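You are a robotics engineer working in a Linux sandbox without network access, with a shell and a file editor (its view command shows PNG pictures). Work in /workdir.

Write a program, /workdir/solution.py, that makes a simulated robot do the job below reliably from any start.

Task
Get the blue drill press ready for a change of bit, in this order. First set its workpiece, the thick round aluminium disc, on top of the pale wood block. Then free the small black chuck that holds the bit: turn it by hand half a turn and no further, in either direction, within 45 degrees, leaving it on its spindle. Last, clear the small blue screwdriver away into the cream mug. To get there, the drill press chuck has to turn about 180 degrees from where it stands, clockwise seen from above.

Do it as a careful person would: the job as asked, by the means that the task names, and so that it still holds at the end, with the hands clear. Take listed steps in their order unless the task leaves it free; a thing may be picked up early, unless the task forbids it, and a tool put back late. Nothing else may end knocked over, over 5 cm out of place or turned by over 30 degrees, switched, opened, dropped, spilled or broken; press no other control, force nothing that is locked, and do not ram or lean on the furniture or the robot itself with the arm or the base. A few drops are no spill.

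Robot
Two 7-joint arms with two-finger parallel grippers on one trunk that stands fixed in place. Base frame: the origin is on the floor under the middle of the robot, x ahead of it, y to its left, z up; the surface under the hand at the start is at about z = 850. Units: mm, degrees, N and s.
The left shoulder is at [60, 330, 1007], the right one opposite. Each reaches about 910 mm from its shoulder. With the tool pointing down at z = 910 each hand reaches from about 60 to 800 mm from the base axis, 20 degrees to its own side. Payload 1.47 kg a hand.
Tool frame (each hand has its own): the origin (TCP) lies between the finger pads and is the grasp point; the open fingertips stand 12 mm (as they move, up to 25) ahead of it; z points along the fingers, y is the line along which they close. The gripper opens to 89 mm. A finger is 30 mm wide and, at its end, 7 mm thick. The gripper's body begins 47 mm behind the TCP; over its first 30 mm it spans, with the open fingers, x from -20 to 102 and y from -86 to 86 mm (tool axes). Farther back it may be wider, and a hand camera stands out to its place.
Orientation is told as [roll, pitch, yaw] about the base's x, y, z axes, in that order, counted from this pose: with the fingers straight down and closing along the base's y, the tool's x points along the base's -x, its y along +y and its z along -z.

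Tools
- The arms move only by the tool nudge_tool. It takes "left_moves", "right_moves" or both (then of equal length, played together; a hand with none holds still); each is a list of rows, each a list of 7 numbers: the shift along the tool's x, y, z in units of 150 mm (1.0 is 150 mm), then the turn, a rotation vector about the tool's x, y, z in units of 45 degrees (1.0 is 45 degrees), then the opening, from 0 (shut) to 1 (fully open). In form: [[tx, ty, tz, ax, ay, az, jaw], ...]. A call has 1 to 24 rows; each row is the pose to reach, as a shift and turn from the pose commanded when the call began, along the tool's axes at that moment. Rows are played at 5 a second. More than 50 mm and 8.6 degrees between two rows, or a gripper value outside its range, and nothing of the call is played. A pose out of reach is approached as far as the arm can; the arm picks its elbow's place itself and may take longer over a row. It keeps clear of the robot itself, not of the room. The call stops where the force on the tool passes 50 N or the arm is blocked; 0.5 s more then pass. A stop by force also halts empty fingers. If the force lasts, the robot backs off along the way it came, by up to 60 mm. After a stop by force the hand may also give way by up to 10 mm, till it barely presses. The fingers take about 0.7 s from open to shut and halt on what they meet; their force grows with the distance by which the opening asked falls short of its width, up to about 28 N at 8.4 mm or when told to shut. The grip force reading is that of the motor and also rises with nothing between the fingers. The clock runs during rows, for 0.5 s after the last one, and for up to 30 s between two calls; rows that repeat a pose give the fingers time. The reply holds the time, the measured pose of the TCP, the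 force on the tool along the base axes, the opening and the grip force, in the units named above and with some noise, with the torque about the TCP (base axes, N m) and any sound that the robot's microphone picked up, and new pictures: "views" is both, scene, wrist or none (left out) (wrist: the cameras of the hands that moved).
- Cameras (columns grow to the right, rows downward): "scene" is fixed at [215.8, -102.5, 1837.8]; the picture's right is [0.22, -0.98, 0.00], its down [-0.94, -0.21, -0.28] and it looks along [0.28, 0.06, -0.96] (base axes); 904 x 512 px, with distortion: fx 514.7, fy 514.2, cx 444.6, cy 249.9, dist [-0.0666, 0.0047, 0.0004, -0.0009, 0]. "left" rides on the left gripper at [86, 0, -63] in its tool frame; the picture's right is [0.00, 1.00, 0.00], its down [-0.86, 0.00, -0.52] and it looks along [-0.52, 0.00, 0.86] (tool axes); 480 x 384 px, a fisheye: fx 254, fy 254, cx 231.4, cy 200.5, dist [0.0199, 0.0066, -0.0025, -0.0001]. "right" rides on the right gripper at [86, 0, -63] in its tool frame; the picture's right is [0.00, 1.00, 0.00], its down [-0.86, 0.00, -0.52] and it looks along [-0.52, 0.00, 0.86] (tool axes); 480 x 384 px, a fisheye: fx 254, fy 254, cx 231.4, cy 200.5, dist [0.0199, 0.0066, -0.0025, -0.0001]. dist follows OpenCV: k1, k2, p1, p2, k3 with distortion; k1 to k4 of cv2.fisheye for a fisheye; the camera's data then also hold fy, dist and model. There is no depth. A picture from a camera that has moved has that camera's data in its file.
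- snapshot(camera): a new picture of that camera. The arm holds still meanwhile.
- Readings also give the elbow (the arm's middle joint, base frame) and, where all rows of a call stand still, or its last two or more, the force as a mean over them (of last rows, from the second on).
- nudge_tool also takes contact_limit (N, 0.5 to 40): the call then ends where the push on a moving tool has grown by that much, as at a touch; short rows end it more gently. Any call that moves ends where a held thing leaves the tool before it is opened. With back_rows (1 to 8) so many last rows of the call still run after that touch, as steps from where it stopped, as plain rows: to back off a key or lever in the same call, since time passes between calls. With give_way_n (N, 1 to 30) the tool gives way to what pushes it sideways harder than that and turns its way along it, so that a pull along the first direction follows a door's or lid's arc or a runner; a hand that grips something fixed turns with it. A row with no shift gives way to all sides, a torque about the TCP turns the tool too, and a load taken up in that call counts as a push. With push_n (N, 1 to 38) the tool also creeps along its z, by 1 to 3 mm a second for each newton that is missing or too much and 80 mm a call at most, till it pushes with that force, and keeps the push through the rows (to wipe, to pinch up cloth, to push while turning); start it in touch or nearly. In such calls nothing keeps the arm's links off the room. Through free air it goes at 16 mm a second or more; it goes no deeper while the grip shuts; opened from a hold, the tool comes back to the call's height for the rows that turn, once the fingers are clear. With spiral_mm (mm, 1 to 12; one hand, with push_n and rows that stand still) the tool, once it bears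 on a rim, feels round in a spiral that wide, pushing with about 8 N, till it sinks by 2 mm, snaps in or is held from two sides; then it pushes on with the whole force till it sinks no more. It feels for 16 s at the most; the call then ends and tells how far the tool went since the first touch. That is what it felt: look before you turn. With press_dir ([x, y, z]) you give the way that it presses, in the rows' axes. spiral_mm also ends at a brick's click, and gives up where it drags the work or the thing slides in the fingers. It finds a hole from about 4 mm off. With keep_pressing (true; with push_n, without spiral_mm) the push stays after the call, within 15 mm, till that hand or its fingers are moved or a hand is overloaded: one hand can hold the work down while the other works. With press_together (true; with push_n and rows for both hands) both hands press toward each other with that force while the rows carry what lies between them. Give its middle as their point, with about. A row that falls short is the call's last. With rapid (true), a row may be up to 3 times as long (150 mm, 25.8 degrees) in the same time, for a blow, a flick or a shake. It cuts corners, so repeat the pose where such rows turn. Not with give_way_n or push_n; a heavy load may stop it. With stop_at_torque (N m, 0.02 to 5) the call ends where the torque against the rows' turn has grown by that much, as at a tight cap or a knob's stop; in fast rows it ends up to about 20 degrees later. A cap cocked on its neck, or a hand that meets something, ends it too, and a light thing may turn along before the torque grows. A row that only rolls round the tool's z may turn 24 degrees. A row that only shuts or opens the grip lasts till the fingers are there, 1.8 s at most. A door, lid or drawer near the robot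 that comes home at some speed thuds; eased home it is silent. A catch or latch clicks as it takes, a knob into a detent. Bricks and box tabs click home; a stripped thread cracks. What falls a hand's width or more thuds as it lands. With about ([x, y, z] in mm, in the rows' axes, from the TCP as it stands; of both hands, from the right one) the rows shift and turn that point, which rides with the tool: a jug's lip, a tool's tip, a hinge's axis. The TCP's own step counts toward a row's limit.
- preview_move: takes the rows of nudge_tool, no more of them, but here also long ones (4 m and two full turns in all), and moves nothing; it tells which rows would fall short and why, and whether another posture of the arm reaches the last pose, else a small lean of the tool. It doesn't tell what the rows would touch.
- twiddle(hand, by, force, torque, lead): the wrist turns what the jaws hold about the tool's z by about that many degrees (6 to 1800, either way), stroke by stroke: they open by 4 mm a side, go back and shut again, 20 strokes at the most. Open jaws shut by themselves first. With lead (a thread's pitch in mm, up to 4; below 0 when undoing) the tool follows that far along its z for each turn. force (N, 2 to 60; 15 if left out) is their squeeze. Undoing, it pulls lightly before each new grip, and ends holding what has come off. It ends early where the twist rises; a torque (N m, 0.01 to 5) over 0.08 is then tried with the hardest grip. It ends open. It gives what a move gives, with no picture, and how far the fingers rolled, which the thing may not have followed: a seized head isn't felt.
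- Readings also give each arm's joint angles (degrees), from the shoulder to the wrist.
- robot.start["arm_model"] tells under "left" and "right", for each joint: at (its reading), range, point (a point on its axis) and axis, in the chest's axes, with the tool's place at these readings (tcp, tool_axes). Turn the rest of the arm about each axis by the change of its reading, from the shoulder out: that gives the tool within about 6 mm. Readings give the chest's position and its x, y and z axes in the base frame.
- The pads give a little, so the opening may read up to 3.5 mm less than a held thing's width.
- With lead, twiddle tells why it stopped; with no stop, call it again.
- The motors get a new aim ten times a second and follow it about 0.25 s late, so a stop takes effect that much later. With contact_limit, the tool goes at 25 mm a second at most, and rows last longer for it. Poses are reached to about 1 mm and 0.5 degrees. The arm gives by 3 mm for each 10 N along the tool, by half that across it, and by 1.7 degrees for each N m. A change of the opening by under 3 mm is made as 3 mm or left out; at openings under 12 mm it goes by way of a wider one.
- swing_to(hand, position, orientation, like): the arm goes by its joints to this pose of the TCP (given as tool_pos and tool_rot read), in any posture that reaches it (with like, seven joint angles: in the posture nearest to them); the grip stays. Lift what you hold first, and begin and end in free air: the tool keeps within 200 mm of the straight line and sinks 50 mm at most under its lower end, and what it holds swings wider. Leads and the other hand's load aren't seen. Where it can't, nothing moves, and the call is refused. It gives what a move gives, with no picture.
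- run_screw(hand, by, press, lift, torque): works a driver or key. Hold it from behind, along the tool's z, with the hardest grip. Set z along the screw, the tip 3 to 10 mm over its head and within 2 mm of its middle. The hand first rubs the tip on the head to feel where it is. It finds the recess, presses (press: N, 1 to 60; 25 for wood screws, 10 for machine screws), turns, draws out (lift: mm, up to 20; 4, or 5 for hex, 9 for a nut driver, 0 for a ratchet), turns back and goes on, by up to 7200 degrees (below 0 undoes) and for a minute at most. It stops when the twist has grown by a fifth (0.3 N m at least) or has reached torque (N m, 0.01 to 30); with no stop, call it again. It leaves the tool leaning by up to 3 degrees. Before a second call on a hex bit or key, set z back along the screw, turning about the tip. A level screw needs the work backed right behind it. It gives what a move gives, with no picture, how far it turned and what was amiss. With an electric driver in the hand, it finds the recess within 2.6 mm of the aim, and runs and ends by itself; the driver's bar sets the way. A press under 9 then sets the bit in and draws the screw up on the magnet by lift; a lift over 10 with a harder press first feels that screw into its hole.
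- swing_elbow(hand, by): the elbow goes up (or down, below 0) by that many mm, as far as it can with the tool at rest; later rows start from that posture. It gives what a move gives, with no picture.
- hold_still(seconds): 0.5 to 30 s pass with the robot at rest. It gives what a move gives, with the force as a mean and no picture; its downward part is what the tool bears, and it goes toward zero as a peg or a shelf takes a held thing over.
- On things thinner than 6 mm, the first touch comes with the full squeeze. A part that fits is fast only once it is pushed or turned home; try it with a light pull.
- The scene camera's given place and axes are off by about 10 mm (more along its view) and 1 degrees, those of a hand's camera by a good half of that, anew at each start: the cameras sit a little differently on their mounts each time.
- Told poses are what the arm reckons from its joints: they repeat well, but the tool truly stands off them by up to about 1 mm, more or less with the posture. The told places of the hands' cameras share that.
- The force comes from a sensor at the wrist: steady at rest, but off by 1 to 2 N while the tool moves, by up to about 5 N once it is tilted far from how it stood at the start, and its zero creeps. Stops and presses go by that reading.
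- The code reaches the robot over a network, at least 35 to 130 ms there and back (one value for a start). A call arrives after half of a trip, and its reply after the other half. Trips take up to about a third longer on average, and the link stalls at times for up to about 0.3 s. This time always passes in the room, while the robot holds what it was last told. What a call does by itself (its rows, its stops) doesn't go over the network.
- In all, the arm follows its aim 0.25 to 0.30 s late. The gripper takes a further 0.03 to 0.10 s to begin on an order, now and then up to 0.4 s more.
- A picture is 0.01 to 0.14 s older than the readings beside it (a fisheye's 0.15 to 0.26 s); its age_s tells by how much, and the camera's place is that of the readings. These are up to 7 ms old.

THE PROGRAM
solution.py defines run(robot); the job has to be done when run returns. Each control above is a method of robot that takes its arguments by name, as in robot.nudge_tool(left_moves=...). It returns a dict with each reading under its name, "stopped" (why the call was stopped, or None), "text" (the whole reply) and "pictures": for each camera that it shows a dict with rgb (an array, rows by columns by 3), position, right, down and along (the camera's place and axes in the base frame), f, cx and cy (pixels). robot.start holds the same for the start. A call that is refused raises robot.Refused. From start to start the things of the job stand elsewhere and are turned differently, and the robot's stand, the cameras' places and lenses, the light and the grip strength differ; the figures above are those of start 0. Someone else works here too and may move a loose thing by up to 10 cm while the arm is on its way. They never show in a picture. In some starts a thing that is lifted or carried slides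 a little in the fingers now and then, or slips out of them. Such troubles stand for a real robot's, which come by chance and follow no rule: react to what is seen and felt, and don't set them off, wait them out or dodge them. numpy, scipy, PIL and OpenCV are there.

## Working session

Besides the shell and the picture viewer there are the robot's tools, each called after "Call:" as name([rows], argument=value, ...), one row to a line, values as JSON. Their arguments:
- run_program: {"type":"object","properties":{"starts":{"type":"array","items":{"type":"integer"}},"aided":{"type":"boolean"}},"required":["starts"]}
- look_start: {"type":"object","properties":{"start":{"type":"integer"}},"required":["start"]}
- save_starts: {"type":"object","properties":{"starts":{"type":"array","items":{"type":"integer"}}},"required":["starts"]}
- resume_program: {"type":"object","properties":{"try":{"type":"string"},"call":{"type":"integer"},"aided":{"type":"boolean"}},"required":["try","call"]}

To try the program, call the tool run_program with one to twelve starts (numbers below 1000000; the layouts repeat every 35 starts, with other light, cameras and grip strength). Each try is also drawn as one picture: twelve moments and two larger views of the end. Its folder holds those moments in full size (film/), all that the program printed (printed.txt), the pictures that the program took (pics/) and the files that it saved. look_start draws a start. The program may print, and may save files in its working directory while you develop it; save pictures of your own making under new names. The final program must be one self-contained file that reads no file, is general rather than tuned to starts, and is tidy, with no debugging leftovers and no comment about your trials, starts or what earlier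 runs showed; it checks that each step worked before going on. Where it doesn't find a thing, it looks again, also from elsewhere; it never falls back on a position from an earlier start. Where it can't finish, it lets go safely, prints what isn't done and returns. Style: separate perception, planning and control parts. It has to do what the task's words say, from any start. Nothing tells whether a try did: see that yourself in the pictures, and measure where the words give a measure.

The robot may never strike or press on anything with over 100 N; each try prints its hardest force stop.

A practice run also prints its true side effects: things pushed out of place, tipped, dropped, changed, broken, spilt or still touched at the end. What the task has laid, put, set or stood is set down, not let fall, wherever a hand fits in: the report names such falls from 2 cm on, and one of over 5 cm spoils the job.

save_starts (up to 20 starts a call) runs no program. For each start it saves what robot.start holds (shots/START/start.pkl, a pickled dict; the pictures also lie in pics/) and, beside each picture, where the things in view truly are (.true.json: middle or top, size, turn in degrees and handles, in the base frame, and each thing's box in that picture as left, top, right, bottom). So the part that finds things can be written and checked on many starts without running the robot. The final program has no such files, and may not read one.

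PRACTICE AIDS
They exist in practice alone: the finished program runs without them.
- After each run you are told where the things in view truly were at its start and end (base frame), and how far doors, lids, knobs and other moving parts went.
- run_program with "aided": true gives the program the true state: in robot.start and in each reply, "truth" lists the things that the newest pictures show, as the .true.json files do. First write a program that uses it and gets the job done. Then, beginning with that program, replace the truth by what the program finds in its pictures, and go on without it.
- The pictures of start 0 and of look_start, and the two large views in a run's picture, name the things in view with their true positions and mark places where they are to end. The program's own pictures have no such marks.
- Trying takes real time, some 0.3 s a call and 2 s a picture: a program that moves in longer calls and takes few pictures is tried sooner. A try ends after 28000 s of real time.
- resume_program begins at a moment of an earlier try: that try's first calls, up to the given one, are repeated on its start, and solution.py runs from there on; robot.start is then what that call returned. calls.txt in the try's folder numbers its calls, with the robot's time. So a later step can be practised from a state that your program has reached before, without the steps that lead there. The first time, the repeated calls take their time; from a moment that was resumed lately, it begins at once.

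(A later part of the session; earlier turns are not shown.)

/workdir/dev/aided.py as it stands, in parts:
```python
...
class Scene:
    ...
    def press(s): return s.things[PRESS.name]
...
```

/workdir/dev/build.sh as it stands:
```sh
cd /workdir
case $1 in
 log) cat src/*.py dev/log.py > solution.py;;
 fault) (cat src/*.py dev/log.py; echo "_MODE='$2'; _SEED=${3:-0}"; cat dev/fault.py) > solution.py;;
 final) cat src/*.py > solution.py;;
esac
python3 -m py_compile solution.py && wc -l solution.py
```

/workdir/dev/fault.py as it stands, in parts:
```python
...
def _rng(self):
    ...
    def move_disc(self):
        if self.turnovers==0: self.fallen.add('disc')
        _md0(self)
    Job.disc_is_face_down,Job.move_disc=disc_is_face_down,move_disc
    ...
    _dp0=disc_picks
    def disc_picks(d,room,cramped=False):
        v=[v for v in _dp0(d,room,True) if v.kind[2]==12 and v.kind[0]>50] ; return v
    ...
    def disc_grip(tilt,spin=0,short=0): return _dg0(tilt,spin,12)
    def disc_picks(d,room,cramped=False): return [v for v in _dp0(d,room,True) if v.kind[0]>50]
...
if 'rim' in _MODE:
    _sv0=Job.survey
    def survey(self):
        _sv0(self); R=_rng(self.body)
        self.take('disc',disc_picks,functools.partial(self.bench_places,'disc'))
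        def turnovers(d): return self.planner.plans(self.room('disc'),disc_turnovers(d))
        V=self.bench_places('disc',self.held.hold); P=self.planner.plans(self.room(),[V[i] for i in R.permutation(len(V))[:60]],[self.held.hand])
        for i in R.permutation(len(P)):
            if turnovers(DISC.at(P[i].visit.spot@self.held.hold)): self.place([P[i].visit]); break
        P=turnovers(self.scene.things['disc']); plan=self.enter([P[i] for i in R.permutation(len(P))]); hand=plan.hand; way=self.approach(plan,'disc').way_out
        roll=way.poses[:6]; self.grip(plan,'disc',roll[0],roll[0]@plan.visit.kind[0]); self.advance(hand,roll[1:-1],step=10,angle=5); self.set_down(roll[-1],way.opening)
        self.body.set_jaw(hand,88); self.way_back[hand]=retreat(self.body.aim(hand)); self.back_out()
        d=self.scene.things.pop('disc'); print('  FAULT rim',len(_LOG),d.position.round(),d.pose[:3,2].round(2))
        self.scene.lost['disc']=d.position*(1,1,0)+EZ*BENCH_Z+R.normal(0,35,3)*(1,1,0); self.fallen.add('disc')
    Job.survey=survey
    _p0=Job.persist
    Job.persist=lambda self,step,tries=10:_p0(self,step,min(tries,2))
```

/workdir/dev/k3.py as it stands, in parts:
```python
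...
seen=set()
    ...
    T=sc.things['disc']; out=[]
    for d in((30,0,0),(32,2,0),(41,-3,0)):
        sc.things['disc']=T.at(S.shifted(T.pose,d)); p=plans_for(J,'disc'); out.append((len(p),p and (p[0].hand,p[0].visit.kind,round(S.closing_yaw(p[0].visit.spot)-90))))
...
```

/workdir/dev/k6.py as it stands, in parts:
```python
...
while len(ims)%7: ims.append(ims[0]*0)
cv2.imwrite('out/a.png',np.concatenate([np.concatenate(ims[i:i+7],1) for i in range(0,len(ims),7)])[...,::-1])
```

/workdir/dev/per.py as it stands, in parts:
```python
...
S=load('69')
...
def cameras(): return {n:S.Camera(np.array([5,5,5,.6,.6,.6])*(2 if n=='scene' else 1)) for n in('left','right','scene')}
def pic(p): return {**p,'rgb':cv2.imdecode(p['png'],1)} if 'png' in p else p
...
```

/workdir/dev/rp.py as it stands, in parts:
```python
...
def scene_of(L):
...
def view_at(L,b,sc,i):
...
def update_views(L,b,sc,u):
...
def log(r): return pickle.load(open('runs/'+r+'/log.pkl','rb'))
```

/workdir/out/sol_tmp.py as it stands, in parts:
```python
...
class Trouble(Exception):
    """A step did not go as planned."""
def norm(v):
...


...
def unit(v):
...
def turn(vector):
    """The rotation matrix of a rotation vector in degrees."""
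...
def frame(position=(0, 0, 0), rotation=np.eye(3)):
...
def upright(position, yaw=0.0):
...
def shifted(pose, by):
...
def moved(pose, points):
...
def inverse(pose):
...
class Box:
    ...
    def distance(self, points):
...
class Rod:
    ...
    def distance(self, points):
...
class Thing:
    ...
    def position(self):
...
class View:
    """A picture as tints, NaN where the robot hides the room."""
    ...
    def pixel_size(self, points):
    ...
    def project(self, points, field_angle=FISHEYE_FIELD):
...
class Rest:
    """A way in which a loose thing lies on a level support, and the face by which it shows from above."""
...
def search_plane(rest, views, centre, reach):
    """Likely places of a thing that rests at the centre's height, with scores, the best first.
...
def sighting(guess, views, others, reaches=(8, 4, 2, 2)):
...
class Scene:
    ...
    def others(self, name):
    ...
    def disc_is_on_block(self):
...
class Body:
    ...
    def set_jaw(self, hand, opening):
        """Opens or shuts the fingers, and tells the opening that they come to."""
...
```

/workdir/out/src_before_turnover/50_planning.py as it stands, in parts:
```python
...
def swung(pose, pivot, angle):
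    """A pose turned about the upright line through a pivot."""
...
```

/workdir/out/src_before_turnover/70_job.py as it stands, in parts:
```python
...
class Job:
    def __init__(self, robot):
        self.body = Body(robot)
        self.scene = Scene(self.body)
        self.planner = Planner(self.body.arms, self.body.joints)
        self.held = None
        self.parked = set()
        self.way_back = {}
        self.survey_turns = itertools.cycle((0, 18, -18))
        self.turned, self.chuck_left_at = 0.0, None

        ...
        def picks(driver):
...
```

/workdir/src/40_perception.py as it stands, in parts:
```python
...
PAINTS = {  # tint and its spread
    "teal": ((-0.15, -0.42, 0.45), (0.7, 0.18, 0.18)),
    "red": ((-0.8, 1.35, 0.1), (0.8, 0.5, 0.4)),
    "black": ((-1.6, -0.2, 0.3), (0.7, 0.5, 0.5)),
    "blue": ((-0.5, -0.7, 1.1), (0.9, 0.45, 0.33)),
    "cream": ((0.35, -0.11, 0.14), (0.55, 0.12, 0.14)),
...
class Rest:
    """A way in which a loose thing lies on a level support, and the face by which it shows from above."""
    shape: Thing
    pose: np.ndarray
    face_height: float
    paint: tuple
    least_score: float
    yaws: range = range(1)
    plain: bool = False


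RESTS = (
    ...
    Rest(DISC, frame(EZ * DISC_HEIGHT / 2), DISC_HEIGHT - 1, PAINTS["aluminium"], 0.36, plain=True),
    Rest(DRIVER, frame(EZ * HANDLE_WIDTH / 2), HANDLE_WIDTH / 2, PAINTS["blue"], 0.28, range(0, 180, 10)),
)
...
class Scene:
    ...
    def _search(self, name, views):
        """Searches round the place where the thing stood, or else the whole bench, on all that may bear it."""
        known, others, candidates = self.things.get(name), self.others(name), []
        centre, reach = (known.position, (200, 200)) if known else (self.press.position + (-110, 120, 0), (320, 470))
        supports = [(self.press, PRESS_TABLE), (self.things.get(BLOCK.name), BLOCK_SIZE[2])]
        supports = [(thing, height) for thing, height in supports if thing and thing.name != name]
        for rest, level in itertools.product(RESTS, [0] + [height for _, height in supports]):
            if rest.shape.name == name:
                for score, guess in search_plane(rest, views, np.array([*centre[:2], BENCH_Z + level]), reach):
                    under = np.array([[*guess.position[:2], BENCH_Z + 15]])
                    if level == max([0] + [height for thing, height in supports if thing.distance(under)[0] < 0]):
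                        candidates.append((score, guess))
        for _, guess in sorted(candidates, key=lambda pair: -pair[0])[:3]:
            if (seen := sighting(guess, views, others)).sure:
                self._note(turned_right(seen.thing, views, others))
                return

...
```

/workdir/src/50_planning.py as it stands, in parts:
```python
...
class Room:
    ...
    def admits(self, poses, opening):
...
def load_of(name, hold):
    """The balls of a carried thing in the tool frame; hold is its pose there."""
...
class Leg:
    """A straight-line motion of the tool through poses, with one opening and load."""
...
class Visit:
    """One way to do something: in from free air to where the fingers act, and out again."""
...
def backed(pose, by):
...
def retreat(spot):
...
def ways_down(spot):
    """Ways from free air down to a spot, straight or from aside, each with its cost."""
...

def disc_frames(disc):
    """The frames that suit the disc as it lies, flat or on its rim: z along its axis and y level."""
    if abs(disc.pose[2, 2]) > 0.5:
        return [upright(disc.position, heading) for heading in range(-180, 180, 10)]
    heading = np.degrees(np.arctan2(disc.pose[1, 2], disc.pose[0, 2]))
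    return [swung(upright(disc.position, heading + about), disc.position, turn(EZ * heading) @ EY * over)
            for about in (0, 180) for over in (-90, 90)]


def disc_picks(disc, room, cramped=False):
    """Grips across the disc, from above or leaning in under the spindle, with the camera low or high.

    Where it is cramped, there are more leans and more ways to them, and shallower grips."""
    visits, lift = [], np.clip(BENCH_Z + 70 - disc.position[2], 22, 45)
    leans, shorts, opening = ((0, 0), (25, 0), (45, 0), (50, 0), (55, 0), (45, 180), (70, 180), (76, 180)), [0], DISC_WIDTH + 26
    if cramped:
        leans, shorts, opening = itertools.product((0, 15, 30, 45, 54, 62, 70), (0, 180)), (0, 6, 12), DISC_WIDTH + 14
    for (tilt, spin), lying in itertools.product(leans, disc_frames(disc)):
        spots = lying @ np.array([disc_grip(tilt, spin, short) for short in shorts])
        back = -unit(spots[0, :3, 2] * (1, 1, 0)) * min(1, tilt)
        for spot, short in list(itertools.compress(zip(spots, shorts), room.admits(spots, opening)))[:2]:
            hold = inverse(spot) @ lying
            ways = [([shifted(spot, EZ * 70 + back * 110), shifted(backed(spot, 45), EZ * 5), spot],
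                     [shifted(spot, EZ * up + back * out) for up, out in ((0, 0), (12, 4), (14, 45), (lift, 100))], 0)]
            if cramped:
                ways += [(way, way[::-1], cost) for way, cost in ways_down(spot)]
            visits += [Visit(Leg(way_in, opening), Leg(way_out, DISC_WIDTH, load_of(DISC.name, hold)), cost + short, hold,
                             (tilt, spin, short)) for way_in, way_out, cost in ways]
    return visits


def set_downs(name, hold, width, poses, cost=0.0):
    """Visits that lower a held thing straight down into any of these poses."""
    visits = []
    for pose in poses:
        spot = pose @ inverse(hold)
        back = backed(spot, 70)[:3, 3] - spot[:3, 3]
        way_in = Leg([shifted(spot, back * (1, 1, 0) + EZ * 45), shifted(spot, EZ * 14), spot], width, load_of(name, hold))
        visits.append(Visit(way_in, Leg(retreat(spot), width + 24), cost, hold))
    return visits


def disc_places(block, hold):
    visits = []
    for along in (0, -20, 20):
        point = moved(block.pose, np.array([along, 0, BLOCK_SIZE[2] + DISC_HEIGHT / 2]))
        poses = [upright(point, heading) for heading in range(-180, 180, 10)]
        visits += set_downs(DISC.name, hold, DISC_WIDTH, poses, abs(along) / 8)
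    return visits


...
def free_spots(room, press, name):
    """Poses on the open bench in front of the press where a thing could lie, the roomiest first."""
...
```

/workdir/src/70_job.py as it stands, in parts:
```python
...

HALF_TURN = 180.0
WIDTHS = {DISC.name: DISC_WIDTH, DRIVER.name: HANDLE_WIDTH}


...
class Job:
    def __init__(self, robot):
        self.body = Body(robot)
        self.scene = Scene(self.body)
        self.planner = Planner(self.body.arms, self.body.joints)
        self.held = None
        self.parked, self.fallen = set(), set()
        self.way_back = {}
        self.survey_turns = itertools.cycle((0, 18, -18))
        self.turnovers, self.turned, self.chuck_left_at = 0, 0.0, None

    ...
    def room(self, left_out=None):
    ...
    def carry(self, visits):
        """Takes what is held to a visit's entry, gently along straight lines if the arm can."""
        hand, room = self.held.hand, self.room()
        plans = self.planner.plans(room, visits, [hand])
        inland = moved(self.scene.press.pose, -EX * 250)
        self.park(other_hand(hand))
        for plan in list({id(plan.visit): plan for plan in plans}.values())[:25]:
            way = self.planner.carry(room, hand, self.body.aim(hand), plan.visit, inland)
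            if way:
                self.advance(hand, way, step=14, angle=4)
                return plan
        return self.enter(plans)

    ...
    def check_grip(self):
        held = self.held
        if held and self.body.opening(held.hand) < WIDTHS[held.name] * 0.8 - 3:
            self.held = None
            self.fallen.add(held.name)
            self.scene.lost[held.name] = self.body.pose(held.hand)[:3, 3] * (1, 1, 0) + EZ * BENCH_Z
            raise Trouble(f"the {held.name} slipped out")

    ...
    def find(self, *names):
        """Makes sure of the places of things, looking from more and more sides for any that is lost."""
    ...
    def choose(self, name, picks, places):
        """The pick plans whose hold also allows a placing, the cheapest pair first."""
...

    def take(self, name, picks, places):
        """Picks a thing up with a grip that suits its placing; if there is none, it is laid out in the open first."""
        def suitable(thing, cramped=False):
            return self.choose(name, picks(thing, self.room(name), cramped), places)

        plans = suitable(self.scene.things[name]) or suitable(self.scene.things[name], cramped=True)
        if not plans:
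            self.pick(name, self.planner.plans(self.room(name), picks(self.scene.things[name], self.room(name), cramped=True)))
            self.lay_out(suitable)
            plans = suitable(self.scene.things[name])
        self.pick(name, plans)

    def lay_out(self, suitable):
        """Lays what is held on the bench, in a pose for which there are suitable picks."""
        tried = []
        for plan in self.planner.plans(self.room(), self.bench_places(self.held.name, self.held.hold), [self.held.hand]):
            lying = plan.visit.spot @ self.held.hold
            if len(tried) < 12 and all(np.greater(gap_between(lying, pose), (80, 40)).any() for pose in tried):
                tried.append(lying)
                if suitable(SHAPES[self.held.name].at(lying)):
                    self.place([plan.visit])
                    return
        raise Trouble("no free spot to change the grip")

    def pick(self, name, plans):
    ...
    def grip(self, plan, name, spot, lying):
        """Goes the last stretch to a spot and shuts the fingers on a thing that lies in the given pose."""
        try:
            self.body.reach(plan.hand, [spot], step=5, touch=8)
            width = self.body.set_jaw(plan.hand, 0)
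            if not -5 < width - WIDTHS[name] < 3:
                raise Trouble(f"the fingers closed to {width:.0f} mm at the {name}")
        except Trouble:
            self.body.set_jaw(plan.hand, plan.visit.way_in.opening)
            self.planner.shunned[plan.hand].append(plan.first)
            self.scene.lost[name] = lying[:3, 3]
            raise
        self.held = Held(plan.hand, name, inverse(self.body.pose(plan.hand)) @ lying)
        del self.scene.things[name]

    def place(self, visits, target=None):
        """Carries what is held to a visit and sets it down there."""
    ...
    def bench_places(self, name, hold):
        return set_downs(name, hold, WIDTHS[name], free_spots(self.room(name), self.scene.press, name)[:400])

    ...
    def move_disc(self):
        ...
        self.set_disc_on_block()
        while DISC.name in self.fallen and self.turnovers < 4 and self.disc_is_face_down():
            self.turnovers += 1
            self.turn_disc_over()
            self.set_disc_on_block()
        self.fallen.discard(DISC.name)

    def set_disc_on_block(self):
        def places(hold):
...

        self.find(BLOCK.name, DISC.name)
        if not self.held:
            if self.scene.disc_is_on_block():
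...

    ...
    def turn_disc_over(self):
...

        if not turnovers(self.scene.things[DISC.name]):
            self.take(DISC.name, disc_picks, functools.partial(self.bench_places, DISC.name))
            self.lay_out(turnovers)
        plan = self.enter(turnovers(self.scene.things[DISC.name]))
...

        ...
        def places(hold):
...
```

```bash
cd /workdir; export OMP_NUM_THREADS=1; cat > dev/k10.py <<'EOF'
from rp import *
ims=[]
for r,P,a in(('018_start11',(413,132,876),183),('018_start14',(580,-74,876),64)):
    L=log(r); b,sc=scene_of(L); n=0; P=np.array(P,float)
    for i,l in enumerate(L['log']):
        if i<a or not l['pics'] or n>=7: continue
        (c,p),=l['pics'].items(); p=pic(p); v=S.View(sc.cameras[c],p,np.zeros((0,4))); q=v.project(P)
        if not(10<q[0]<p['rgb'].shape[1]-10 and 10<q[1]<p['rgb'].shape[0]-10) or (c=='scene' and n>2): continue
        k=110/(70/v.pixel_size(P)); im=cv2.warpAffine(p['rgb'],np.array([[k,0,110-k*q[0]],[0,k,110-k*q[1]]]),(220,220),flags=cv2.INTER_CUBIC)
        cv2.putText(im,f"{r[4:]}:{i+1} {c}",(2,12),0,.42,(255,255,0),1); ims.append(im); n+=1
    while len(ims)%7: ims.append(ims[0]*0)
cv2.imwrite('out/a.png',np.concatenate([np.concatenate(ims[i:i+7],1) for i in range(0,len(ims),7)])[...,::-1])
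EOF
python3 dev/k10.py
```

```text
(no output)
```

View /workdir/out/a.png

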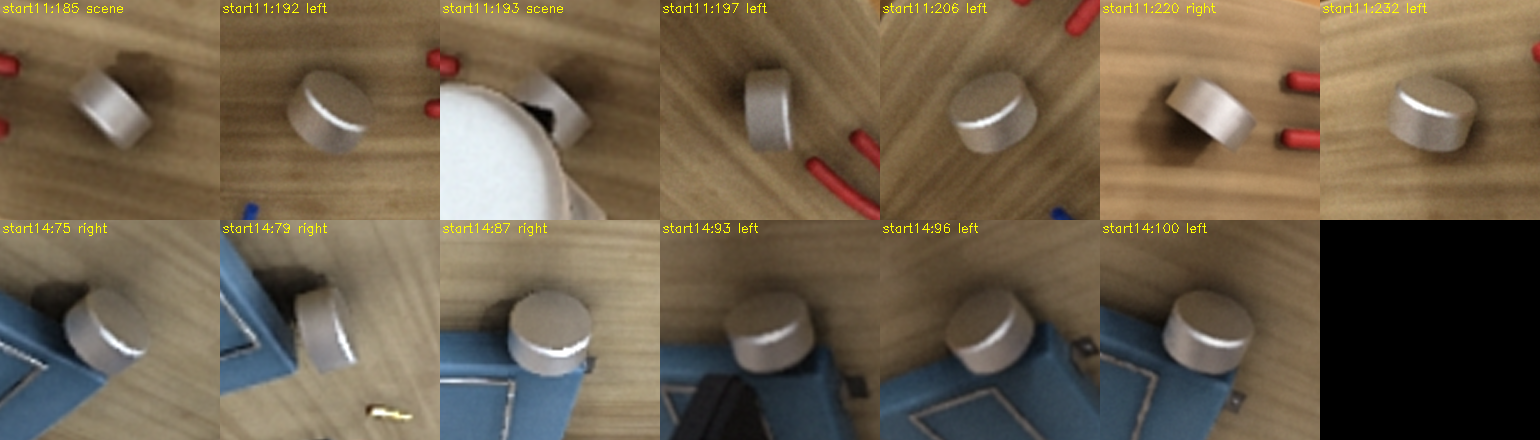

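```bash
cd /workdir; export OMP_NUM_THREADS=1; cat > dev/k11.py <<'EOF'
from rp import *
for r,P,a,sets in(('018_start11',(413,132,876),183,([185],[192,193],[192,193,197,198],[192,193,197,198,206,207])),('018_start14',(580,-74,876),64,([75],[75,79],[75,79,87]))):
    L=log(r); b,sc=scene_of(L); P=np.array(P,float); T=[l for l in L['log'] if len(l['things'])>=3][-1]['things']; sc.things={k:S.SHAPES[k].at(p) for k,p in T.items() if k!='disc'}
    for I in sets:
        V=[view_at(L,b,sc,i) for i in I if L['log'][i-1]['pics']]
        for h in(32,38,44):
            rest=S.Rest(S.DISC,S.frame(S.EZ*26,S.turn(S.EY*90)),h,S.PAINTS['aluminium'],.05,range(0,180,15)); t=time.time()
            F=S.search_plane(rest,V,sc.press.position+(-110,120,0),(320,470)); t=time.time()-t; out=[]
            for k,(s,g) in enumerate(F[:30]):
                d=S.norm(g.position-P)
                if k<3 or d<15:
                    x=S.sighting(g,V,sc.others('disc')); out.append(f"{'*' if d<15 else ''}{k}:{s:.2f} m{x.match:.2f}/{x.points}"+(f" e{d:.0f}>{S.norm(x.thing.position-P):.0f}" if d<15 else ''))
            print(r[4:],len(V),h,*out,f'{t:.1f}s',sep=' | ')
EOF
python3 dev/k11.py
```

```text
start11 | 1 | 32 | *0:0.55 m0.86/39 e1>1 | 1:0.45 m0.79/37 | 2:0.29 m0.69/19 | 0.3s
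start11 | 1 | 38 | *0:0.61 m0.86/39 e1>1 | 1:0.39 m0.79/37 | 2:0.27 m0.67/19 | 0.3s
start11 | 1 | 44 | *0:0.64 m0.69/39 e6>6 | 1:0.37 m0.79/37 | 2:0.29 m0.74/36 | 0.3s
start11 | 2 | 32 | 0:0.42 m0.46/62 | 1:0.28 m0.72/19 | *2:0.25 m0.79/77 e7>1 | *3:0.24 m0.39/72 e12>11 | 0.3s
start11 | 2 | 38 | 0:0.42 m0.49/62 | *1:0.38 m0.84/78 e3>1 | 2:0.27 m0.68/17 | 0.3s
start11 | 2 | 44 | *0:0.49 m0.84/78 e1>1 | 1:0.32 m0.50/62 | 2:0.26 m0.47/26 | 0.3s
start11 | 4 | 32 | 0:0.38 m0.35/76 | *1:0.34 m0.77/147 e3>1 | 2:0.24 m0.53/91 | 0.4s
start11 | 4 | 38 | *0:0.44 m0.82/147 e3>1 | 1:0.40 m0.52/74 | 2:0.19 m0.78/52 | 0.4s
start11 | 4 | 44 | *0:0.48 m0.80/147 e1>1 | 1:0.31 m0.53/72 | 2:0.19 m0.76/48 | 0.4s
start11 | 6 | 32 | *0:0.31 m0.84/245 e3>1 | 1:0.23 m0.45/161 | 2:0.17 m0.54/155 | 0.4s
start11 | 6 | 38 | *0:0.39 m0.84/245 e3>1 | 1:0.22 m0.48/165 | 2:0.15 m0.71/133 | 0.4s
start11 | 6 | 44 | *0:0.47 m0.84/245 e1>1 | 1:0.17 m0.43/161 | 2:0.17 m0.64/137 | 0.4s
start14 | 1 | 32 | *0:0.54 m0.84/47 e12>3 | 1:0.48 m0.56/33 | 2:0.23 m0.40/44 | 0.3s
start14 | 1 | 38 | *0:0.55 m0.85/47 e8>3 | 1:0.42 m0.47/34 | 2:0.27 m0.47/44 | 0.3s
start14 | 1 | 44 | *0:0.51 m0.85/47 e6>3 | 1:0.36 m0.61/24 | 2:0.20 m0.46/44 | 0.3s
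start14 | 2 | 32 | *0:0.43 m0.74/95 e10>4 | 1:0.43 m0.68/25 | 2:0.41 m0.84/25 | 0.3s
start14 | 2 | 38 | *0:0.48 m0.81/95 e4>3 | 1:0.46 m0.67/25 | 2:0.43 m0.76/25 | 0.3s
start14 | 2 | 44 | 0:0.51 m0.58/26 | *1:0.50 m0.82/95 e3>3 | 2:0.32 m0.98/4 | 0.3s
start14 | 3 | 32 | *0:0.29 m0.81/151 e10>3 | 1:0.23 m0.65/52 | 2:0.21 m0.56/77 | 0.3s
start14 | 3 | 38 | *0:0.37 m0.82/151 e4>3 | 1:0.19 m0.53/58 | 2:0.18 m0.54/37 | 0.3s
start14 | 3 | 44 | *0:0.41 m0.82/151 e3>3 | 1:0.18 m0.64/33 | 2:0.15 m0.34/7 | 0.3s
```

```bash
cd /workdir; export OMP_NUM_THREADS=1; cat > dev/k12.py <<'EOF'
from rp import *
rest=S.Rest(S.DISC,S.frame(S.EZ*26,S.turn(S.EY*90)),43,S.PAINTS['aluminium'],.3,range(0,180,15))
for r in sys.argv[1:]:
    r=os.path.basename(r); L=log(r); b,sc=scene_of(L); out=set()
    T=[l for l in L['log'] if len(l['things'])==4][0]['things']
    I=[i+1 for i,l in enumerate(L['log']) if l['pics'] and 'survey' in l['stack']]; V=[view_at(L,b,sc,i) for i in I]; sets=[(T,V[a:a+n]+V[-1:]*n) for n in(2,3) for a in range(0,7-n)]
    sets+=[(u['after'],update_views(L,b,sc,u)) for u in L['up'] if u['stack'][0]=='find' and u['n']>=2]
    for T,W in sets:
        sc.things={k:S.SHAPES[k].at(p) for k,p in T.items() if k!='disc'}
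        for level in(0,35,43):
            for s,g in S.search_plane(rest,W,sc.press.position+(-110,120,level),(320,470))[:3]:
                under=np.array([[*g.position[:2],865]]); lv=max([0]+[h for t,h in((sc.press,35),(sc.things['block'],43)) if t.distance(under)[0]<0])
                if lv!=level: continue
                x=S.sighting(g,W,sc.others('disc'))
                if x.sure and x.points>=90: out.add(f"{(g.position-sc.press.position).round(-1)} s{s:.2f} m{x.match:.2f}/{x.points}")
    print(r[4:],*sorted(out),sep=' | ',flush=True)
EOF
(timeout 570 python3 dev/k12.py runs/017* runs/013* runs/015_start{1,8,9} > out/1.txt 2>&1 & timeout 570 python3 dev/k12.py runs/014* > out/2.txt 2>&1; wait); cat out/1.txt out/2.txt
```

```text
start2
start3
start4
start5
start6
start7 | [-300.  410.   30.] s0.31 m0.71/136 | [-300.  410.   30.] s0.32 m0.72/173
start32
start33
start34
start1
start8
start9
start35
start36
start37
start38 | [-300.  410.   30.] s0.32 m0.71/182 | [-300.  410.   30.] s0.33 m0.66/142
start39
start40
start41
start42
start43
start44
start45
start46
```

```bash
cd /workdir; export OMP_NUM_THREADS=1; python3 - <<'EOF'
p='src/40_perception.py'; s=open(p).read()
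s=s.replace('''    plain: bool = False
''','''    plain: bool = False
    least_points: int = 0
''')
s=s.replace('''    Rest(DRIVER, frame''','''    Rest(DISC, frame(EZ * DISC_WIDTH / 2, turn(EY * 90)), 43, PAINTS["aluminium"], 0.36, range(0, 180, 15), least_points=100),
    Rest(DRIVER, frame''')
s=s.replace('''                        candidates.append((score, guess))
        for _, guess in sorted(candidates, key=lambda pair: -pair[0])[:3]:
            if (seen := sighting(guess, views, others)).sure:
''','''                        candidates.append((score, guess, rest))
        for _, guess, rest in sorted(candidates, key=lambda candidate: -candidate[0])[:5]:
            if (seen := sighting(guess, views, others)).sure and seen.points >= rest.least_points:
''')
open(p,'w').write(s)

p='src/50_planning.py'; s=open(p).read()
old=s[s.index("def disc_picks("):s.index("def set_downs(")]
new='''def disc_picks(disc, room, cramped=False):
    """Grips across the disc, from above or leaning in under the spindle, with the camera low or high.

    Where it is cramped, there are more leans and more ways to them, and shallow grips that drag it nearer first."""
    visits, lift = [], np.clip(BENCH_Z + 70 - disc.position[2], 22, 45)
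    leans = ((0, 0), (25, 0), (45, 0), (50, 0), (55, 0), (45, 180), (70, 180), (76, 180))
    shorts, opening = [0], DISC_WIDTH + 26
    if cramped:
        leans = itertools.product((0, 15, 30, 45, 54, 60, 66, 72), (0, 180))
        shorts, opening = (0, 3, 6, 9, 12), DISC_WIDTH + 12
    for (tilt, spin), lying in itertools.product(leans, disc_frames(disc, 5 if cramped else 10)):
        spots = lying @ np.array([disc_grip(tilt, spin, short) for short in shorts])
        back = -unit(spots[0, :3, 2] * (1, 1, 0)) * min(1, tilt)
        for spot, short in list(itertools.compress(zip(spots, shorts), room.admits(spots, opening)))[:1]:
            hold, drag = inverse(spot) @ lying, 25 if short > 6 else 0
            ways = [([shifted(spot, EZ * 70 + back * 110), shifted(backed(spot, 45), EZ * 5), spot],
                     [shifted(spot, EZ * up + back * out) for up, out in ((0, 0), (0, drag), (12, drag + 4), (14, 45), (lift, 100))], 0)]
            if cramped and not drag:
                ways += [(way, way[::-1], cost) for way, cost in ways_down(spot)]
            visits += [Visit(Leg(way_in, opening), Leg(way_out, DISC_WIDTH, load_of(DISC.name, hold)), cost + 2 * short, hold,
                             (tilt, spin, short)) for way_in, way_out, cost in ways]
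    return visits


'''
s=s.replace(old,new)
s=s.replace("def disc_frames(disc):","def disc_frames(disc, step=10):").replace("return [upright(disc.position, heading) for heading in range(-180, 180, 10)]\n    heading","return [upright(disc.position, heading) for heading in range(-180, 180, step)]\n    heading")
open(p,'w').write(s)

p='src/70_job.py'; s=open(p).read()
s=s.replace("        self.parked, self.fallen = set(), set()\n","        self.parked = set()\n").replace("            self.fallen.add(held.name)\n","")
s=s.replace("        self.turnovers, self.turned, self.chuck_left_at = 0, 0.0, None","        self.disc_was_lost, self.turnovers = False, 0\n        self.turned, self.chuck_left_at = 0.0, None")
s=s.replace("while DISC.name in self.fallen and","while self.disc_was_lost and").replace("        self.fallen.discard(DISC.name)\n","        self.disc_was_lost = False\n")
s=s.replace("""        self.find(BLOCK.name, DISC.name)
""","""        self.disc_was_lost |= DISC.name in self.scene.lost
        self.find(BLOCK.name, DISC.name)
""")
s=s.replace("width = self.body.set_jaw(plan.hand, 0)","width = self.body.set_jaw(plan.hand, WIDTHS[name] - SQUEEZE)")
s=s.replace("self.body.opening(held.hand) < WIDTHS[held.name] * 0.8 - 3:","self.body.opening(held.hand) < WIDTHS[held.name] * 0.9 - 4:")
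s=s.replace("HALF_TURN = 180.0\n","HALF_TURN = 180.0\nSQUEEZE = 16.0\n")
open(p,'w').write(s)
p='dev/fault.py'; s=open(p).read()
s=s.replace("self.fallen.add('disc')\n        _md0","self.disc_was_lost=True\n        _md0").replace("; self.fallen.add('disc')","")
s=s.replace("""    _sv0=Job.survey
    def survey(self):
        _sv0(self); R=_rng(self.body)
        self.take('disc',disc_picks,functools.partial(self.bench_places,'disc'))
""","""    _md1=Job.move_disc; _DONE=[]
    def move_disc(self):
        if not _DONE: rim(self); _DONE.append(1)
        _md1(self)
    def rim(self):
        R=_rng(self.body); self.find('disc')
        if not self.held: self.take('disc',disc_picks,functools.partial(self.bench_places,'disc'))
""").replace("""    Job.survey=survey
    _p0=Job.persist
    Job.persist=lambda self,step,tries=10:_p0(self,step,min(tries,2))
""","    Job.move_disc=move_disc\n").replace("[:60]],[self.held.hand])","[:200]],[self.held.hand])").replace("for i in R.permutation(len(P)):\n","for i in R.permutation(len(P))[:40]:\n").replace("self.place([P[i].visit]); break\n","self.place([P[i].visit]); break\n        else: raise Trouble('harness')\n")
open(p,'w').write(s)
EOF
sed -i 's/((30,0,0),(32,2,0),(41,-3,0))/((29,-1,0),(31,2,0),(33,0,0))/; s/p=plans_for(J,.disc.); out.append((len(p),/t=time.time(); p=plans_for(J,"disc"); out.append((round(time.time()-t),len(p),/' dev/k3.py; timeout 560 python3 dev/k3.py;  bash dev/build.sh fault "rim stop"
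```

```text
013_start32 [ 790. -131.] [(6, 146, ('left', (66, 180, 0), -240)), (6, 104, ('left', (66, 180, 0), -230)), (1, 2, ('right', (76, 180, 0), -100))]
013_start34 [890. -28.] [(3, 11, ('right', (72, 180, 9), -180)), (4, 11, ('right', (72, 180, 9), -180)), (3, 11, ('right', (72, 180, 12), -180))]
014_start36 [ 789. -131.] [(1, 7, ('left', (70, 180, 0), -240)), (1, 7, ('left', (70, 180, 0), -240)), (1, 7, ('right', (76, 180, 0), -100))]
014_start39 [ 791. -131.] [(1, 7, ('left', (70, 180, 0), -240)), (1, 7, ('left', (70, 180, 0), -240)), (6, 119, ('left', (66, 180, 0), -230))]
014_start40 [ 790. -130.] [(1, 7, ('right', (76, 180, 0), -100)), (5, 27, ('right', (66, 180, 6), -215)), (1, 2, ('right', (76, 180, 0), -100))]
015_start1 [ 790. -130.] [(1, 6, ('left', (70, 180, 0), -240)), (6, 121, ('left', (66, 180, 0), -230)), (1, 7, ('right', (76, 180, 0), -100))]
015_start25 [839. -81.] [(5, 71, ('left', (66, 180, 0), -230)), (5, 73, ('left', (66, 180, 0), -225)), (5, 65, ('left', (66, 180, 3), -225))]
015_start27 [ 790. -131.] [(6, 129, ('left', (66, 180, 0), -240)), (6, 115, ('left', (66, 180, 0), -230)), (1, 7, ('right', (76, 180, 0), -100))]
2094 solution.py
```

Call:
run_program(starts=[11,12,14,16])

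```text
start 11: the program ran to its end; ended at 395 s after 241 calls; force stops 0; side effects: none; picture: runs/020_start11/film.png
truly, at the start (base frame, mm): aluminium paperweight middle [690.0, -80.0, 897.0], turned 90.0 degrees; wood block middle [449.0, -117.0, 871.0], turned -72.0 degrees; drill press chuck middle [690.0, -80.0, 1002.0], turned to 0.0 degrees (shut 0.0, open 360.0); trimmer screwdriver middle [591.0, 49.0, 856.0], turned -16.0 degrees; mug middle [568.0, 299.0, 897.0], turned -65.0 degrees; drill press power switch middle [638.0, -80.0, 1142.0], turned to -24.0 degrees (shut -24.0, open 24.0); drill press feed handle middle [652.0, -110.0, 1060.0], slid to -0.0 (shut 0.0, open 52.0); pliers middle [408.0, 282.0, 858.0], turned 95.0 degrees; wire offcut middle [451.0, 380.0, 852.0], turned -105.0 degrees; jack adapter middle [579.0, 145.0, 854.0], turned 127.0 degrees; brass tip cleaner middle [530.0, 440.0, 870.0], turned 90.0 degrees
truly, at the end (base frame, mm): aluminium paperweight middle [450.0, -118.0, 905.0], turned -7.0 degrees; wood block middle [449.0, -117.0, 871.0], turned -72.0 degrees; drill press chuck middle [690.0, -80.0, 1002.0], turned to 0.0 degrees (shut 0.0, open 360.0); trimmer screwdriver middle [591.0, 49.0, 856.0], turned -16.0 degrees; mug middle [568.0, 299.0, 897.0], turned -65.0 degrees; duster middle [402.0, 753.0, 851.0], its own corners [[470.0, 678.0, 851.0], [464.0, 826.0, 852.0], [337.0, 825.0, 851.0], [343.0, 677.0, 851.0]], 100% lying open
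truly, parts that move: drill press chuck turns from 0 (shut) to 360 (open) degrees: 0 at the start, 0 to 0 on the way, 0 at the end; drill press power switch turns from -24 (shut) to 24 (open) degrees: -24 at the start, -24 to -24 on the way, -24 at the end; drill press feed handle slides from 0 (shut) to 52 (open) mm: -0 at the start, -0 to -0 on the way, -0 at the end; hot air stand heat knob turns from 65 (shut) to 205 (open) degrees: 65 at the start, 65 to 65 on the way, 65 at the end; hot air stand power switch turns from -24 (shut) to 24 (open) degrees: -24 at the start, -24 to -24 on the way, -24 at the end
move_disc: the disc slipped out
  found 70 disc [651. -58. 897.]
  moved 75 disc [ 6. -2.  0.]
  swing carry
  moved 108 disc [-5. -6.  0.]
  FAULT rim 119 [497. 124. 876.] [ 0.34 -0.94 -0.  ]
  found 142 disc [490. 122. 876.]
move_disc: the disc slipped out
  found 168 disc [430.  69. 862.]
  gleam 0.03
  gleam 0.01
  gleam 0.01
  gleam 0.63
Done.
calls 241 cpu 60 turned 0

start 12: the program ran to its end; ended at 238 s after 154 calls; force stops 0; side effects: none; picture: runs/020_start12/film.png
truly, at the start (base frame, mm): aluminium paperweight middle [840.0, -80.0, 897.0], turned 90.0 degrees; wood block middle [598.0, -210.0, 871.0], turned 149.0 degrees; drill press chuck middle [840.0, -80.0, 1002.0], turned to 0.0 degrees (shut 0.0, open 360.0); trimmer screwdriver middle [536.0, -39.0, 856.0], turned 10.0 degrees; mug middle [667.0, 262.0, 897.0], turned 92.0 degrees; pliers middle [557.0, 282.0, 858.0], turned 95.0 degrees
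truly, at the end (base frame, mm): aluminium paperweight middle [599.0, -212.0, 905.0], turned 142.0 degrees; wood block middle [598.0, -210.0, 871.0], turned 149.0 degrees; drill press chuck middle [840.0, -80.0, 1002.0], turned to 0.0 degrees (shut 0.0, open 360.0); trimmer screwdriver middle [536.0, -39.0, 856.0], turned 10.0 degrees; mug middle [667.0, 262.0, 897.0], turned 92.0 degrees
truly, parts that move: drill press chuck turns from 0 (shut) to 360 (open) degrees: 0 at the start, 0 to 0 on the way, 0 at the end; drill press power switch turns from -24 (shut) to 24 (open) degrees: -24 at the start, -24 to -24 on the way, -24 at the end; drill press feed handle slides from 0 (shut) to 52 (open) mm: -0 at the start, -0 to -0 on the way, -0 at the end; hot air stand heat knob turns from 65 (shut) to 205 (open) degrees: 65 at the start, 65 to 65 on the way, 65 at the end; hot air stand power switch turns from -24 (shut) to 24 (open) degrees: -24 at the start, -24 to -24 on the way, -24 at the end; top pedestal drawer slides from 0 (shut) to 455 (open) mm: 0 at the start, 0 to 0 on the way, 0 at the end
  swing carry
move_disc: the right arm did not take a posture (swing_to was refused: it found no way there; nothing moved)
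  swing carry
move_disc: the right arm did not take a posture (swing_to was refused: it found no way there; nothing moved)
  FAULT rim 105 [593.  70. 876.] [-0.64 -0.77 -0.  ]
  found 115 disc [595.  68. 876.]
  gleam 0.49
Done.
calls 152 cpu 37 turned 0

start 14: the program ran to its end; ended at 131 s after 92 calls; force stops 0; side effects: puck tipped; picture: runs/020_start14/film.png
truly, at the start (base frame, mm): aluminium paperweight middle [690.0, -130.0, 897.0], turned 90.0 degrees; wood block middle [434.0, -265.0, 871.0], turned -70.0 degrees; drill press chuck middle [690.0, -130.0, 1002.0], turned to 0.0 degrees (shut 0.0, open 360.0); trimmer screwdriver middle [414.0, -80.0, 856.0], turned -143.0 degrees; mug middle [556.0, 259.0, 897.0], turned -61.0 degrees; drill press power switch middle [639.0, -130.0, 1142.0], turned to -24.0 degrees (shut -24.0, open 24.0); drill press feed handle middle [652.0, -159.0, 1060.0], slid to -0.0 (shut 0.0, open 52.0); pliers middle [407.0, 232.0, 858.0], turned 95.0 degrees
truly, at the end (base frame, mm): aluminium paperweight middle [548.0, -87.0, 862.0], turned 159.0 degrees; wood block middle [434.0, -265.0, 871.0], turned -70.0 degrees; drill press chuck middle [690.0, -130.0, 1002.0], turned to 0.0 degrees (shut 0.0, open 360.0); trimmer screwdriver middle [414.0, -80.0, 856.0], turned -143.0 degrees; mug middle [556.0, 259.0, 897.0], turned -61.0 degrees; duster middle [401.0, 703.0, 851.0], its own corners [[470.0, 628.0, 851.0], [464.0, 776.0, 852.0], [336.0, 775.0, 851.0], [343.0, 627.0, 851.0]], 100% lying open
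truly, parts that move: drill press chuck turns from 0 (shut) to 360 (open) degrees: 0 at the start, 0 to 0 on the way, 0 at the end; drill press power switch turns from -24 (shut) to 24 (open) degrees: -24 at the start, -24 to -24 on the way, -24 at the end; drill press feed handle slides from 0 (shut) to 52 (open) mm: -0 at the start, -0 to -0 on the way, -0 at the end; hot air stand heat knob turns from 65 (shut) to 205 (open) degrees: 65 at the start, 65 to 65 on the way, 65 at the end; soldering station heat knob turns from 65 (shut) to 205 (open) degrees: 65 at the start, 65 to 65 on the way, 65 at the end; hot air stand power switch turns from -24 (shut) to 24 (open) degrees: -24 at the start, -24 to -24 on the way, -24 at the end
move_disc: harness
move_disc: harness
move_disc: harness
move_disc: harness
move_disc: harness
move_disc: harness
move_disc: harness
move_disc: harness
move_disc: harness
move_disc: harness
  swing carry
put_aside: no way to reach it
  swing carry
put_aside: no way to reach it
  swing carry
put_aside: no way to reach it
  stop 86 ['glide', 'let_go', 'persist'] stopped in row 7 (right hand): the force on the tool changed by as much as was asked; the 
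Not done: set the disc on the block; turn the chuck half a turn; put the screwdriver into the mug; check that all still holds
calls 92 cpu 23 turned 0

start 16: the program ran to its end; ended at 239 s after 150 calls; force stops 0; side effects: none; picture: runs/020_start16/film.png
truly, at the start (base frame, mm): aluminium paperweight middle [640.0, -180.0, 897.0], turned 90.0 degrees; wood block middle [445.0, -281.0, 871.0], turned -168.0 degrees; drill press chuck middle [640.0, -180.0, 1002.0], turned to 0.0 degrees (shut 0.0, open 360.0); trimmer screwdriver middle [487.0, -124.0, 856.0], turned -47.0 degrees; mug middle [497.0, 161.0, 897.0], turned -152.0 degrees; drill press power switch middle [589.0, -180.0, 1142.0], turned to -24.0 degrees (shut -24.0, open 24.0); pliers middle [357.0, 182.0, 858.0], turned 95.0 degrees; drill press feed handle middle [602.0, -209.0, 1060.0], slid to -0.0 (shut 0.0, open 52.0); jack adapter middle [529.0, 45.0, 854.0], turned 127.0 degrees; wire offcut middle [401.0, 281.0, 852.0], turned -105.0 degrees
truly, at the end (base frame, mm): aluminium paperweight middle [443.0, -281.0, 905.0], turned -148.0 degrees; wood block middle [445.0, -281.0, 871.0], turned -168.0 degrees; drill press chuck middle [640.0, -180.0, 1002.0], turned to 0.0 degrees (shut 0.0, open 360.0); trimmer screwdriver middle [487.0, -124.0, 856.0], turned -47.0 degrees; mug middle [497.0, 161.0, 897.0], turned -152.0 degrees; duster middle [351.0, 653.0, 851.0], its own corners [[420.0, 578.0, 851.0], [414.0, 726.0, 852.0], [286.0, 725.0, 851.0], [293.0, 577.0, 851.0]], 100% lying open; board holder middle [500.0, 660.0, 877.0], turned -90.0 degrees; soldering iron cord middle [489.0, 499.0, 858.0]
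truly, parts that move: drill press chuck turns from 0 (shut) to 360 (open) degrees: 0 at the start, 0 to 0 on the way, 0 at the end; drill press power switch turns from -24 (shut) to 24 (open) degrees: -24 at the start, -24 to -24 on the way, -24 at the end; drill press feed handle slides from 0 (shut) to 52 (open) mm: -0 at the start, -0 to -0 on the way, -0 at the end; hot air stand heat knob turns from 65 (shut) to 205 (open) degrees: 65 at the start, 65 to 65 on the way, 65 at the end; hot air stand power switch turns from -24 (shut) to 24 (open) degrees: -24 at the start, -24 to -24 on the way, -24 at the end; soldering station heat knob turns from 65 (shut) to 205 (open) degrees: 65 at the start, 65 to 65 on the way, 65 at the end
  swing carry
  FAULT rim 97 [419. -26. 876.] [ 0.17 -0.98  0.  ]
  found 107 disc [421. -24. 876.]
  gleam 0.67
Done.
calls 150 cpu 34 turned 0
```

```bash
cd /workdir; export OMP_NUM_THREADS=1; python3 - <<'EOF'
p='src/70_job.py'; s=open(p).read()
old=s[s.index("    def take(self, name"):s.index("    def lay_out(self")]
new='''    def bring(self, name, picks, places, target):
        """Takes a thing to its target and tells by which hand. If its grip won't do there, it is laid out and taken anew."""
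        def suitable(thing, cramped=False):
            return self.choose(name, picks(thing, self.room(name), cramped), places)

        if not self.held:
            thing, room = self.scene.things[name], self.room(name)
            self.pick(name, suitable(thing) or suitable(thing, True) or self.planner.plans(room, picks(thing, room, True)))
        if not self.placings(places(self.held.hold)):
            self.lay_out(suitable)
            self.pick(name, suitable(self.scene.things[name]))
        return self.place(places(self.held.hold), target)

    def placings(self, visits):
        """Plans for the hand that holds something; its grip may lie a little off the one that was planned."""
        room, hands = self.room(), [self.held.hand]
        return self.planner.plans(room, visits, hands) or self.planner.plans(room, visits, hands, spare=-1.5)

'''
s=s.replace(old,new)
s=s.replace("for plan in self.planner.plans(self.room(), self.bench_places(self.held.name, self.held.hold), [self.held.hand]):","for plan in self.placings(self.bench_places(self.held.name, self.held.hold)):")
s=s.replace("""        hand, room = self.held.hand, self.room()
        plans = self.planner.plans(room, visits, [hand])
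""","""        hand, room, plans = self.held.hand, self.room(), self.placings(visits)
""")
s=s.replace("""        if not self.held:
            if self.scene.disc_is_on_block():
                return
            self.take(DISC.name, disc_picks, places)
        hand = self.place(places(self.held.hold), BLOCK.name)
""","""        if not self.held and self.scene.disc_is_on_block():
            return
        hand = self.bring(DISC.name, disc_picks, places, BLOCK.name)
""")
s=s.replace("""        if not self.held:
            self.take(DRIVER.name, driver_picks, places)
        hand = self.place(places(self.held.hold), MUG.name)
""","""        hand = self.bring(DRIVER.name, driver_picks, places, MUG.name)
""")
s=s.replace("""            self.take(DISC.name, disc_picks, functools.partial(self.bench_places, DISC.name))
""","""            picks = disc_picks(self.scene.things[DISC.name], self.room(DISC.name))
            self.pick(DISC.name, self.choose(DISC.name, picks, functools.partial(self.bench_places, DISC.name)))
""")
s=s.replace("free_spots(self.room(name), self.scene.press, name)[:400])","free_spots(self.room(name), self.scene.press, name)[:400], leans=(0, -10, 10))")
open(p,'w').write(s)

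p='src/50_planning.py'; s=open(p).read()
old=s[s.index("def set_downs("):s.index("def disc_places(")]
new='''def set_downs(name, hold, width, poses, cost=0.0, leans=(0,)):
    """Visits that lower a held thing straight down into any of these poses, level or leaning by some degrees."""
    visits, load = [], load_of(name, hold)
    for pose, lean in itertools.product(poses, leans):
        spot = pose @ inverse(hold)
        leant = swung(spot, pose[:3, 3], spot[:3, 1] * lean)
        spot = shifted(leant, EZ * (moved(spot, load[:, :3])[:, 2].min() - moved(leant, load[:, :3])[:, 2].min()))
        back = backed(spot, 70)[:3, 3] - spot[:3, 3]
        way_in = Leg([shifted(spot, back * (1, 1, 0) + EZ * 45), shifted(spot, EZ * 14), spot], width, load)
        visits.append(Visit(way_in, Leg(retreat(spot), width + 24), cost + abs(lean) / 2, hold))
    return visits


'''
s=s.replace(old,new)
open(p,'w').write(s)
EOF
python3 - <<'EOF'
import pickle
for r in('017_start2','020_start11','020_start12','020_start16','017_start3'):
    L=pickle.load(open(f'/workdir/runs/{r}/log.pkl','rb'))
    print(r,[(l['r'][l['held'][0]+'_opening'],l['r'][l['held'][0]+'_grasp_force']) for l in L['log'] if l['held'] and l['control']=='nudge_tool'][:8])
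EOF
```

```text
017_start2 [(51.2, 25.1), (51.2, 25.0), (57.3, 0.1), (0.0, 20.4), (0.0, 16.8), (57.9, 3.3), (0.0, 20.2), (49.9, 24.7)]
020_start11 [(36.3, 0.0), (52.4, 26.1), (50.4, 25.6), (50.4, 26.1), (51.3, 25.7), (51.3, 25.3), (51.5, 26.0), (35.6, 0.0)]
020_start12 [(51.2, 28.0), (51.2, 27.9), (51.2, 28.1), (51.2, 28.0), (52.0, 27.9), (52.0, 27.3), (51.2, 28.0), (51.2, 27.9)]
020_start16 [(50.8, 24.0), (50.8, 23.6), (50.8, 23.9), (51.8, 24.4), (51.8, 23.6), (51.5, 23.8), (51.5, 23.5), (51.5, 23.8)]
017_start3 [(51.1, 20.8), (57.7, 0.0), (51.5, 21.1), (51.5, 21.0), (51.5, 20.5), (56.9, 0.0), (0.0, 16.9), (51.5, 20.8)]
```

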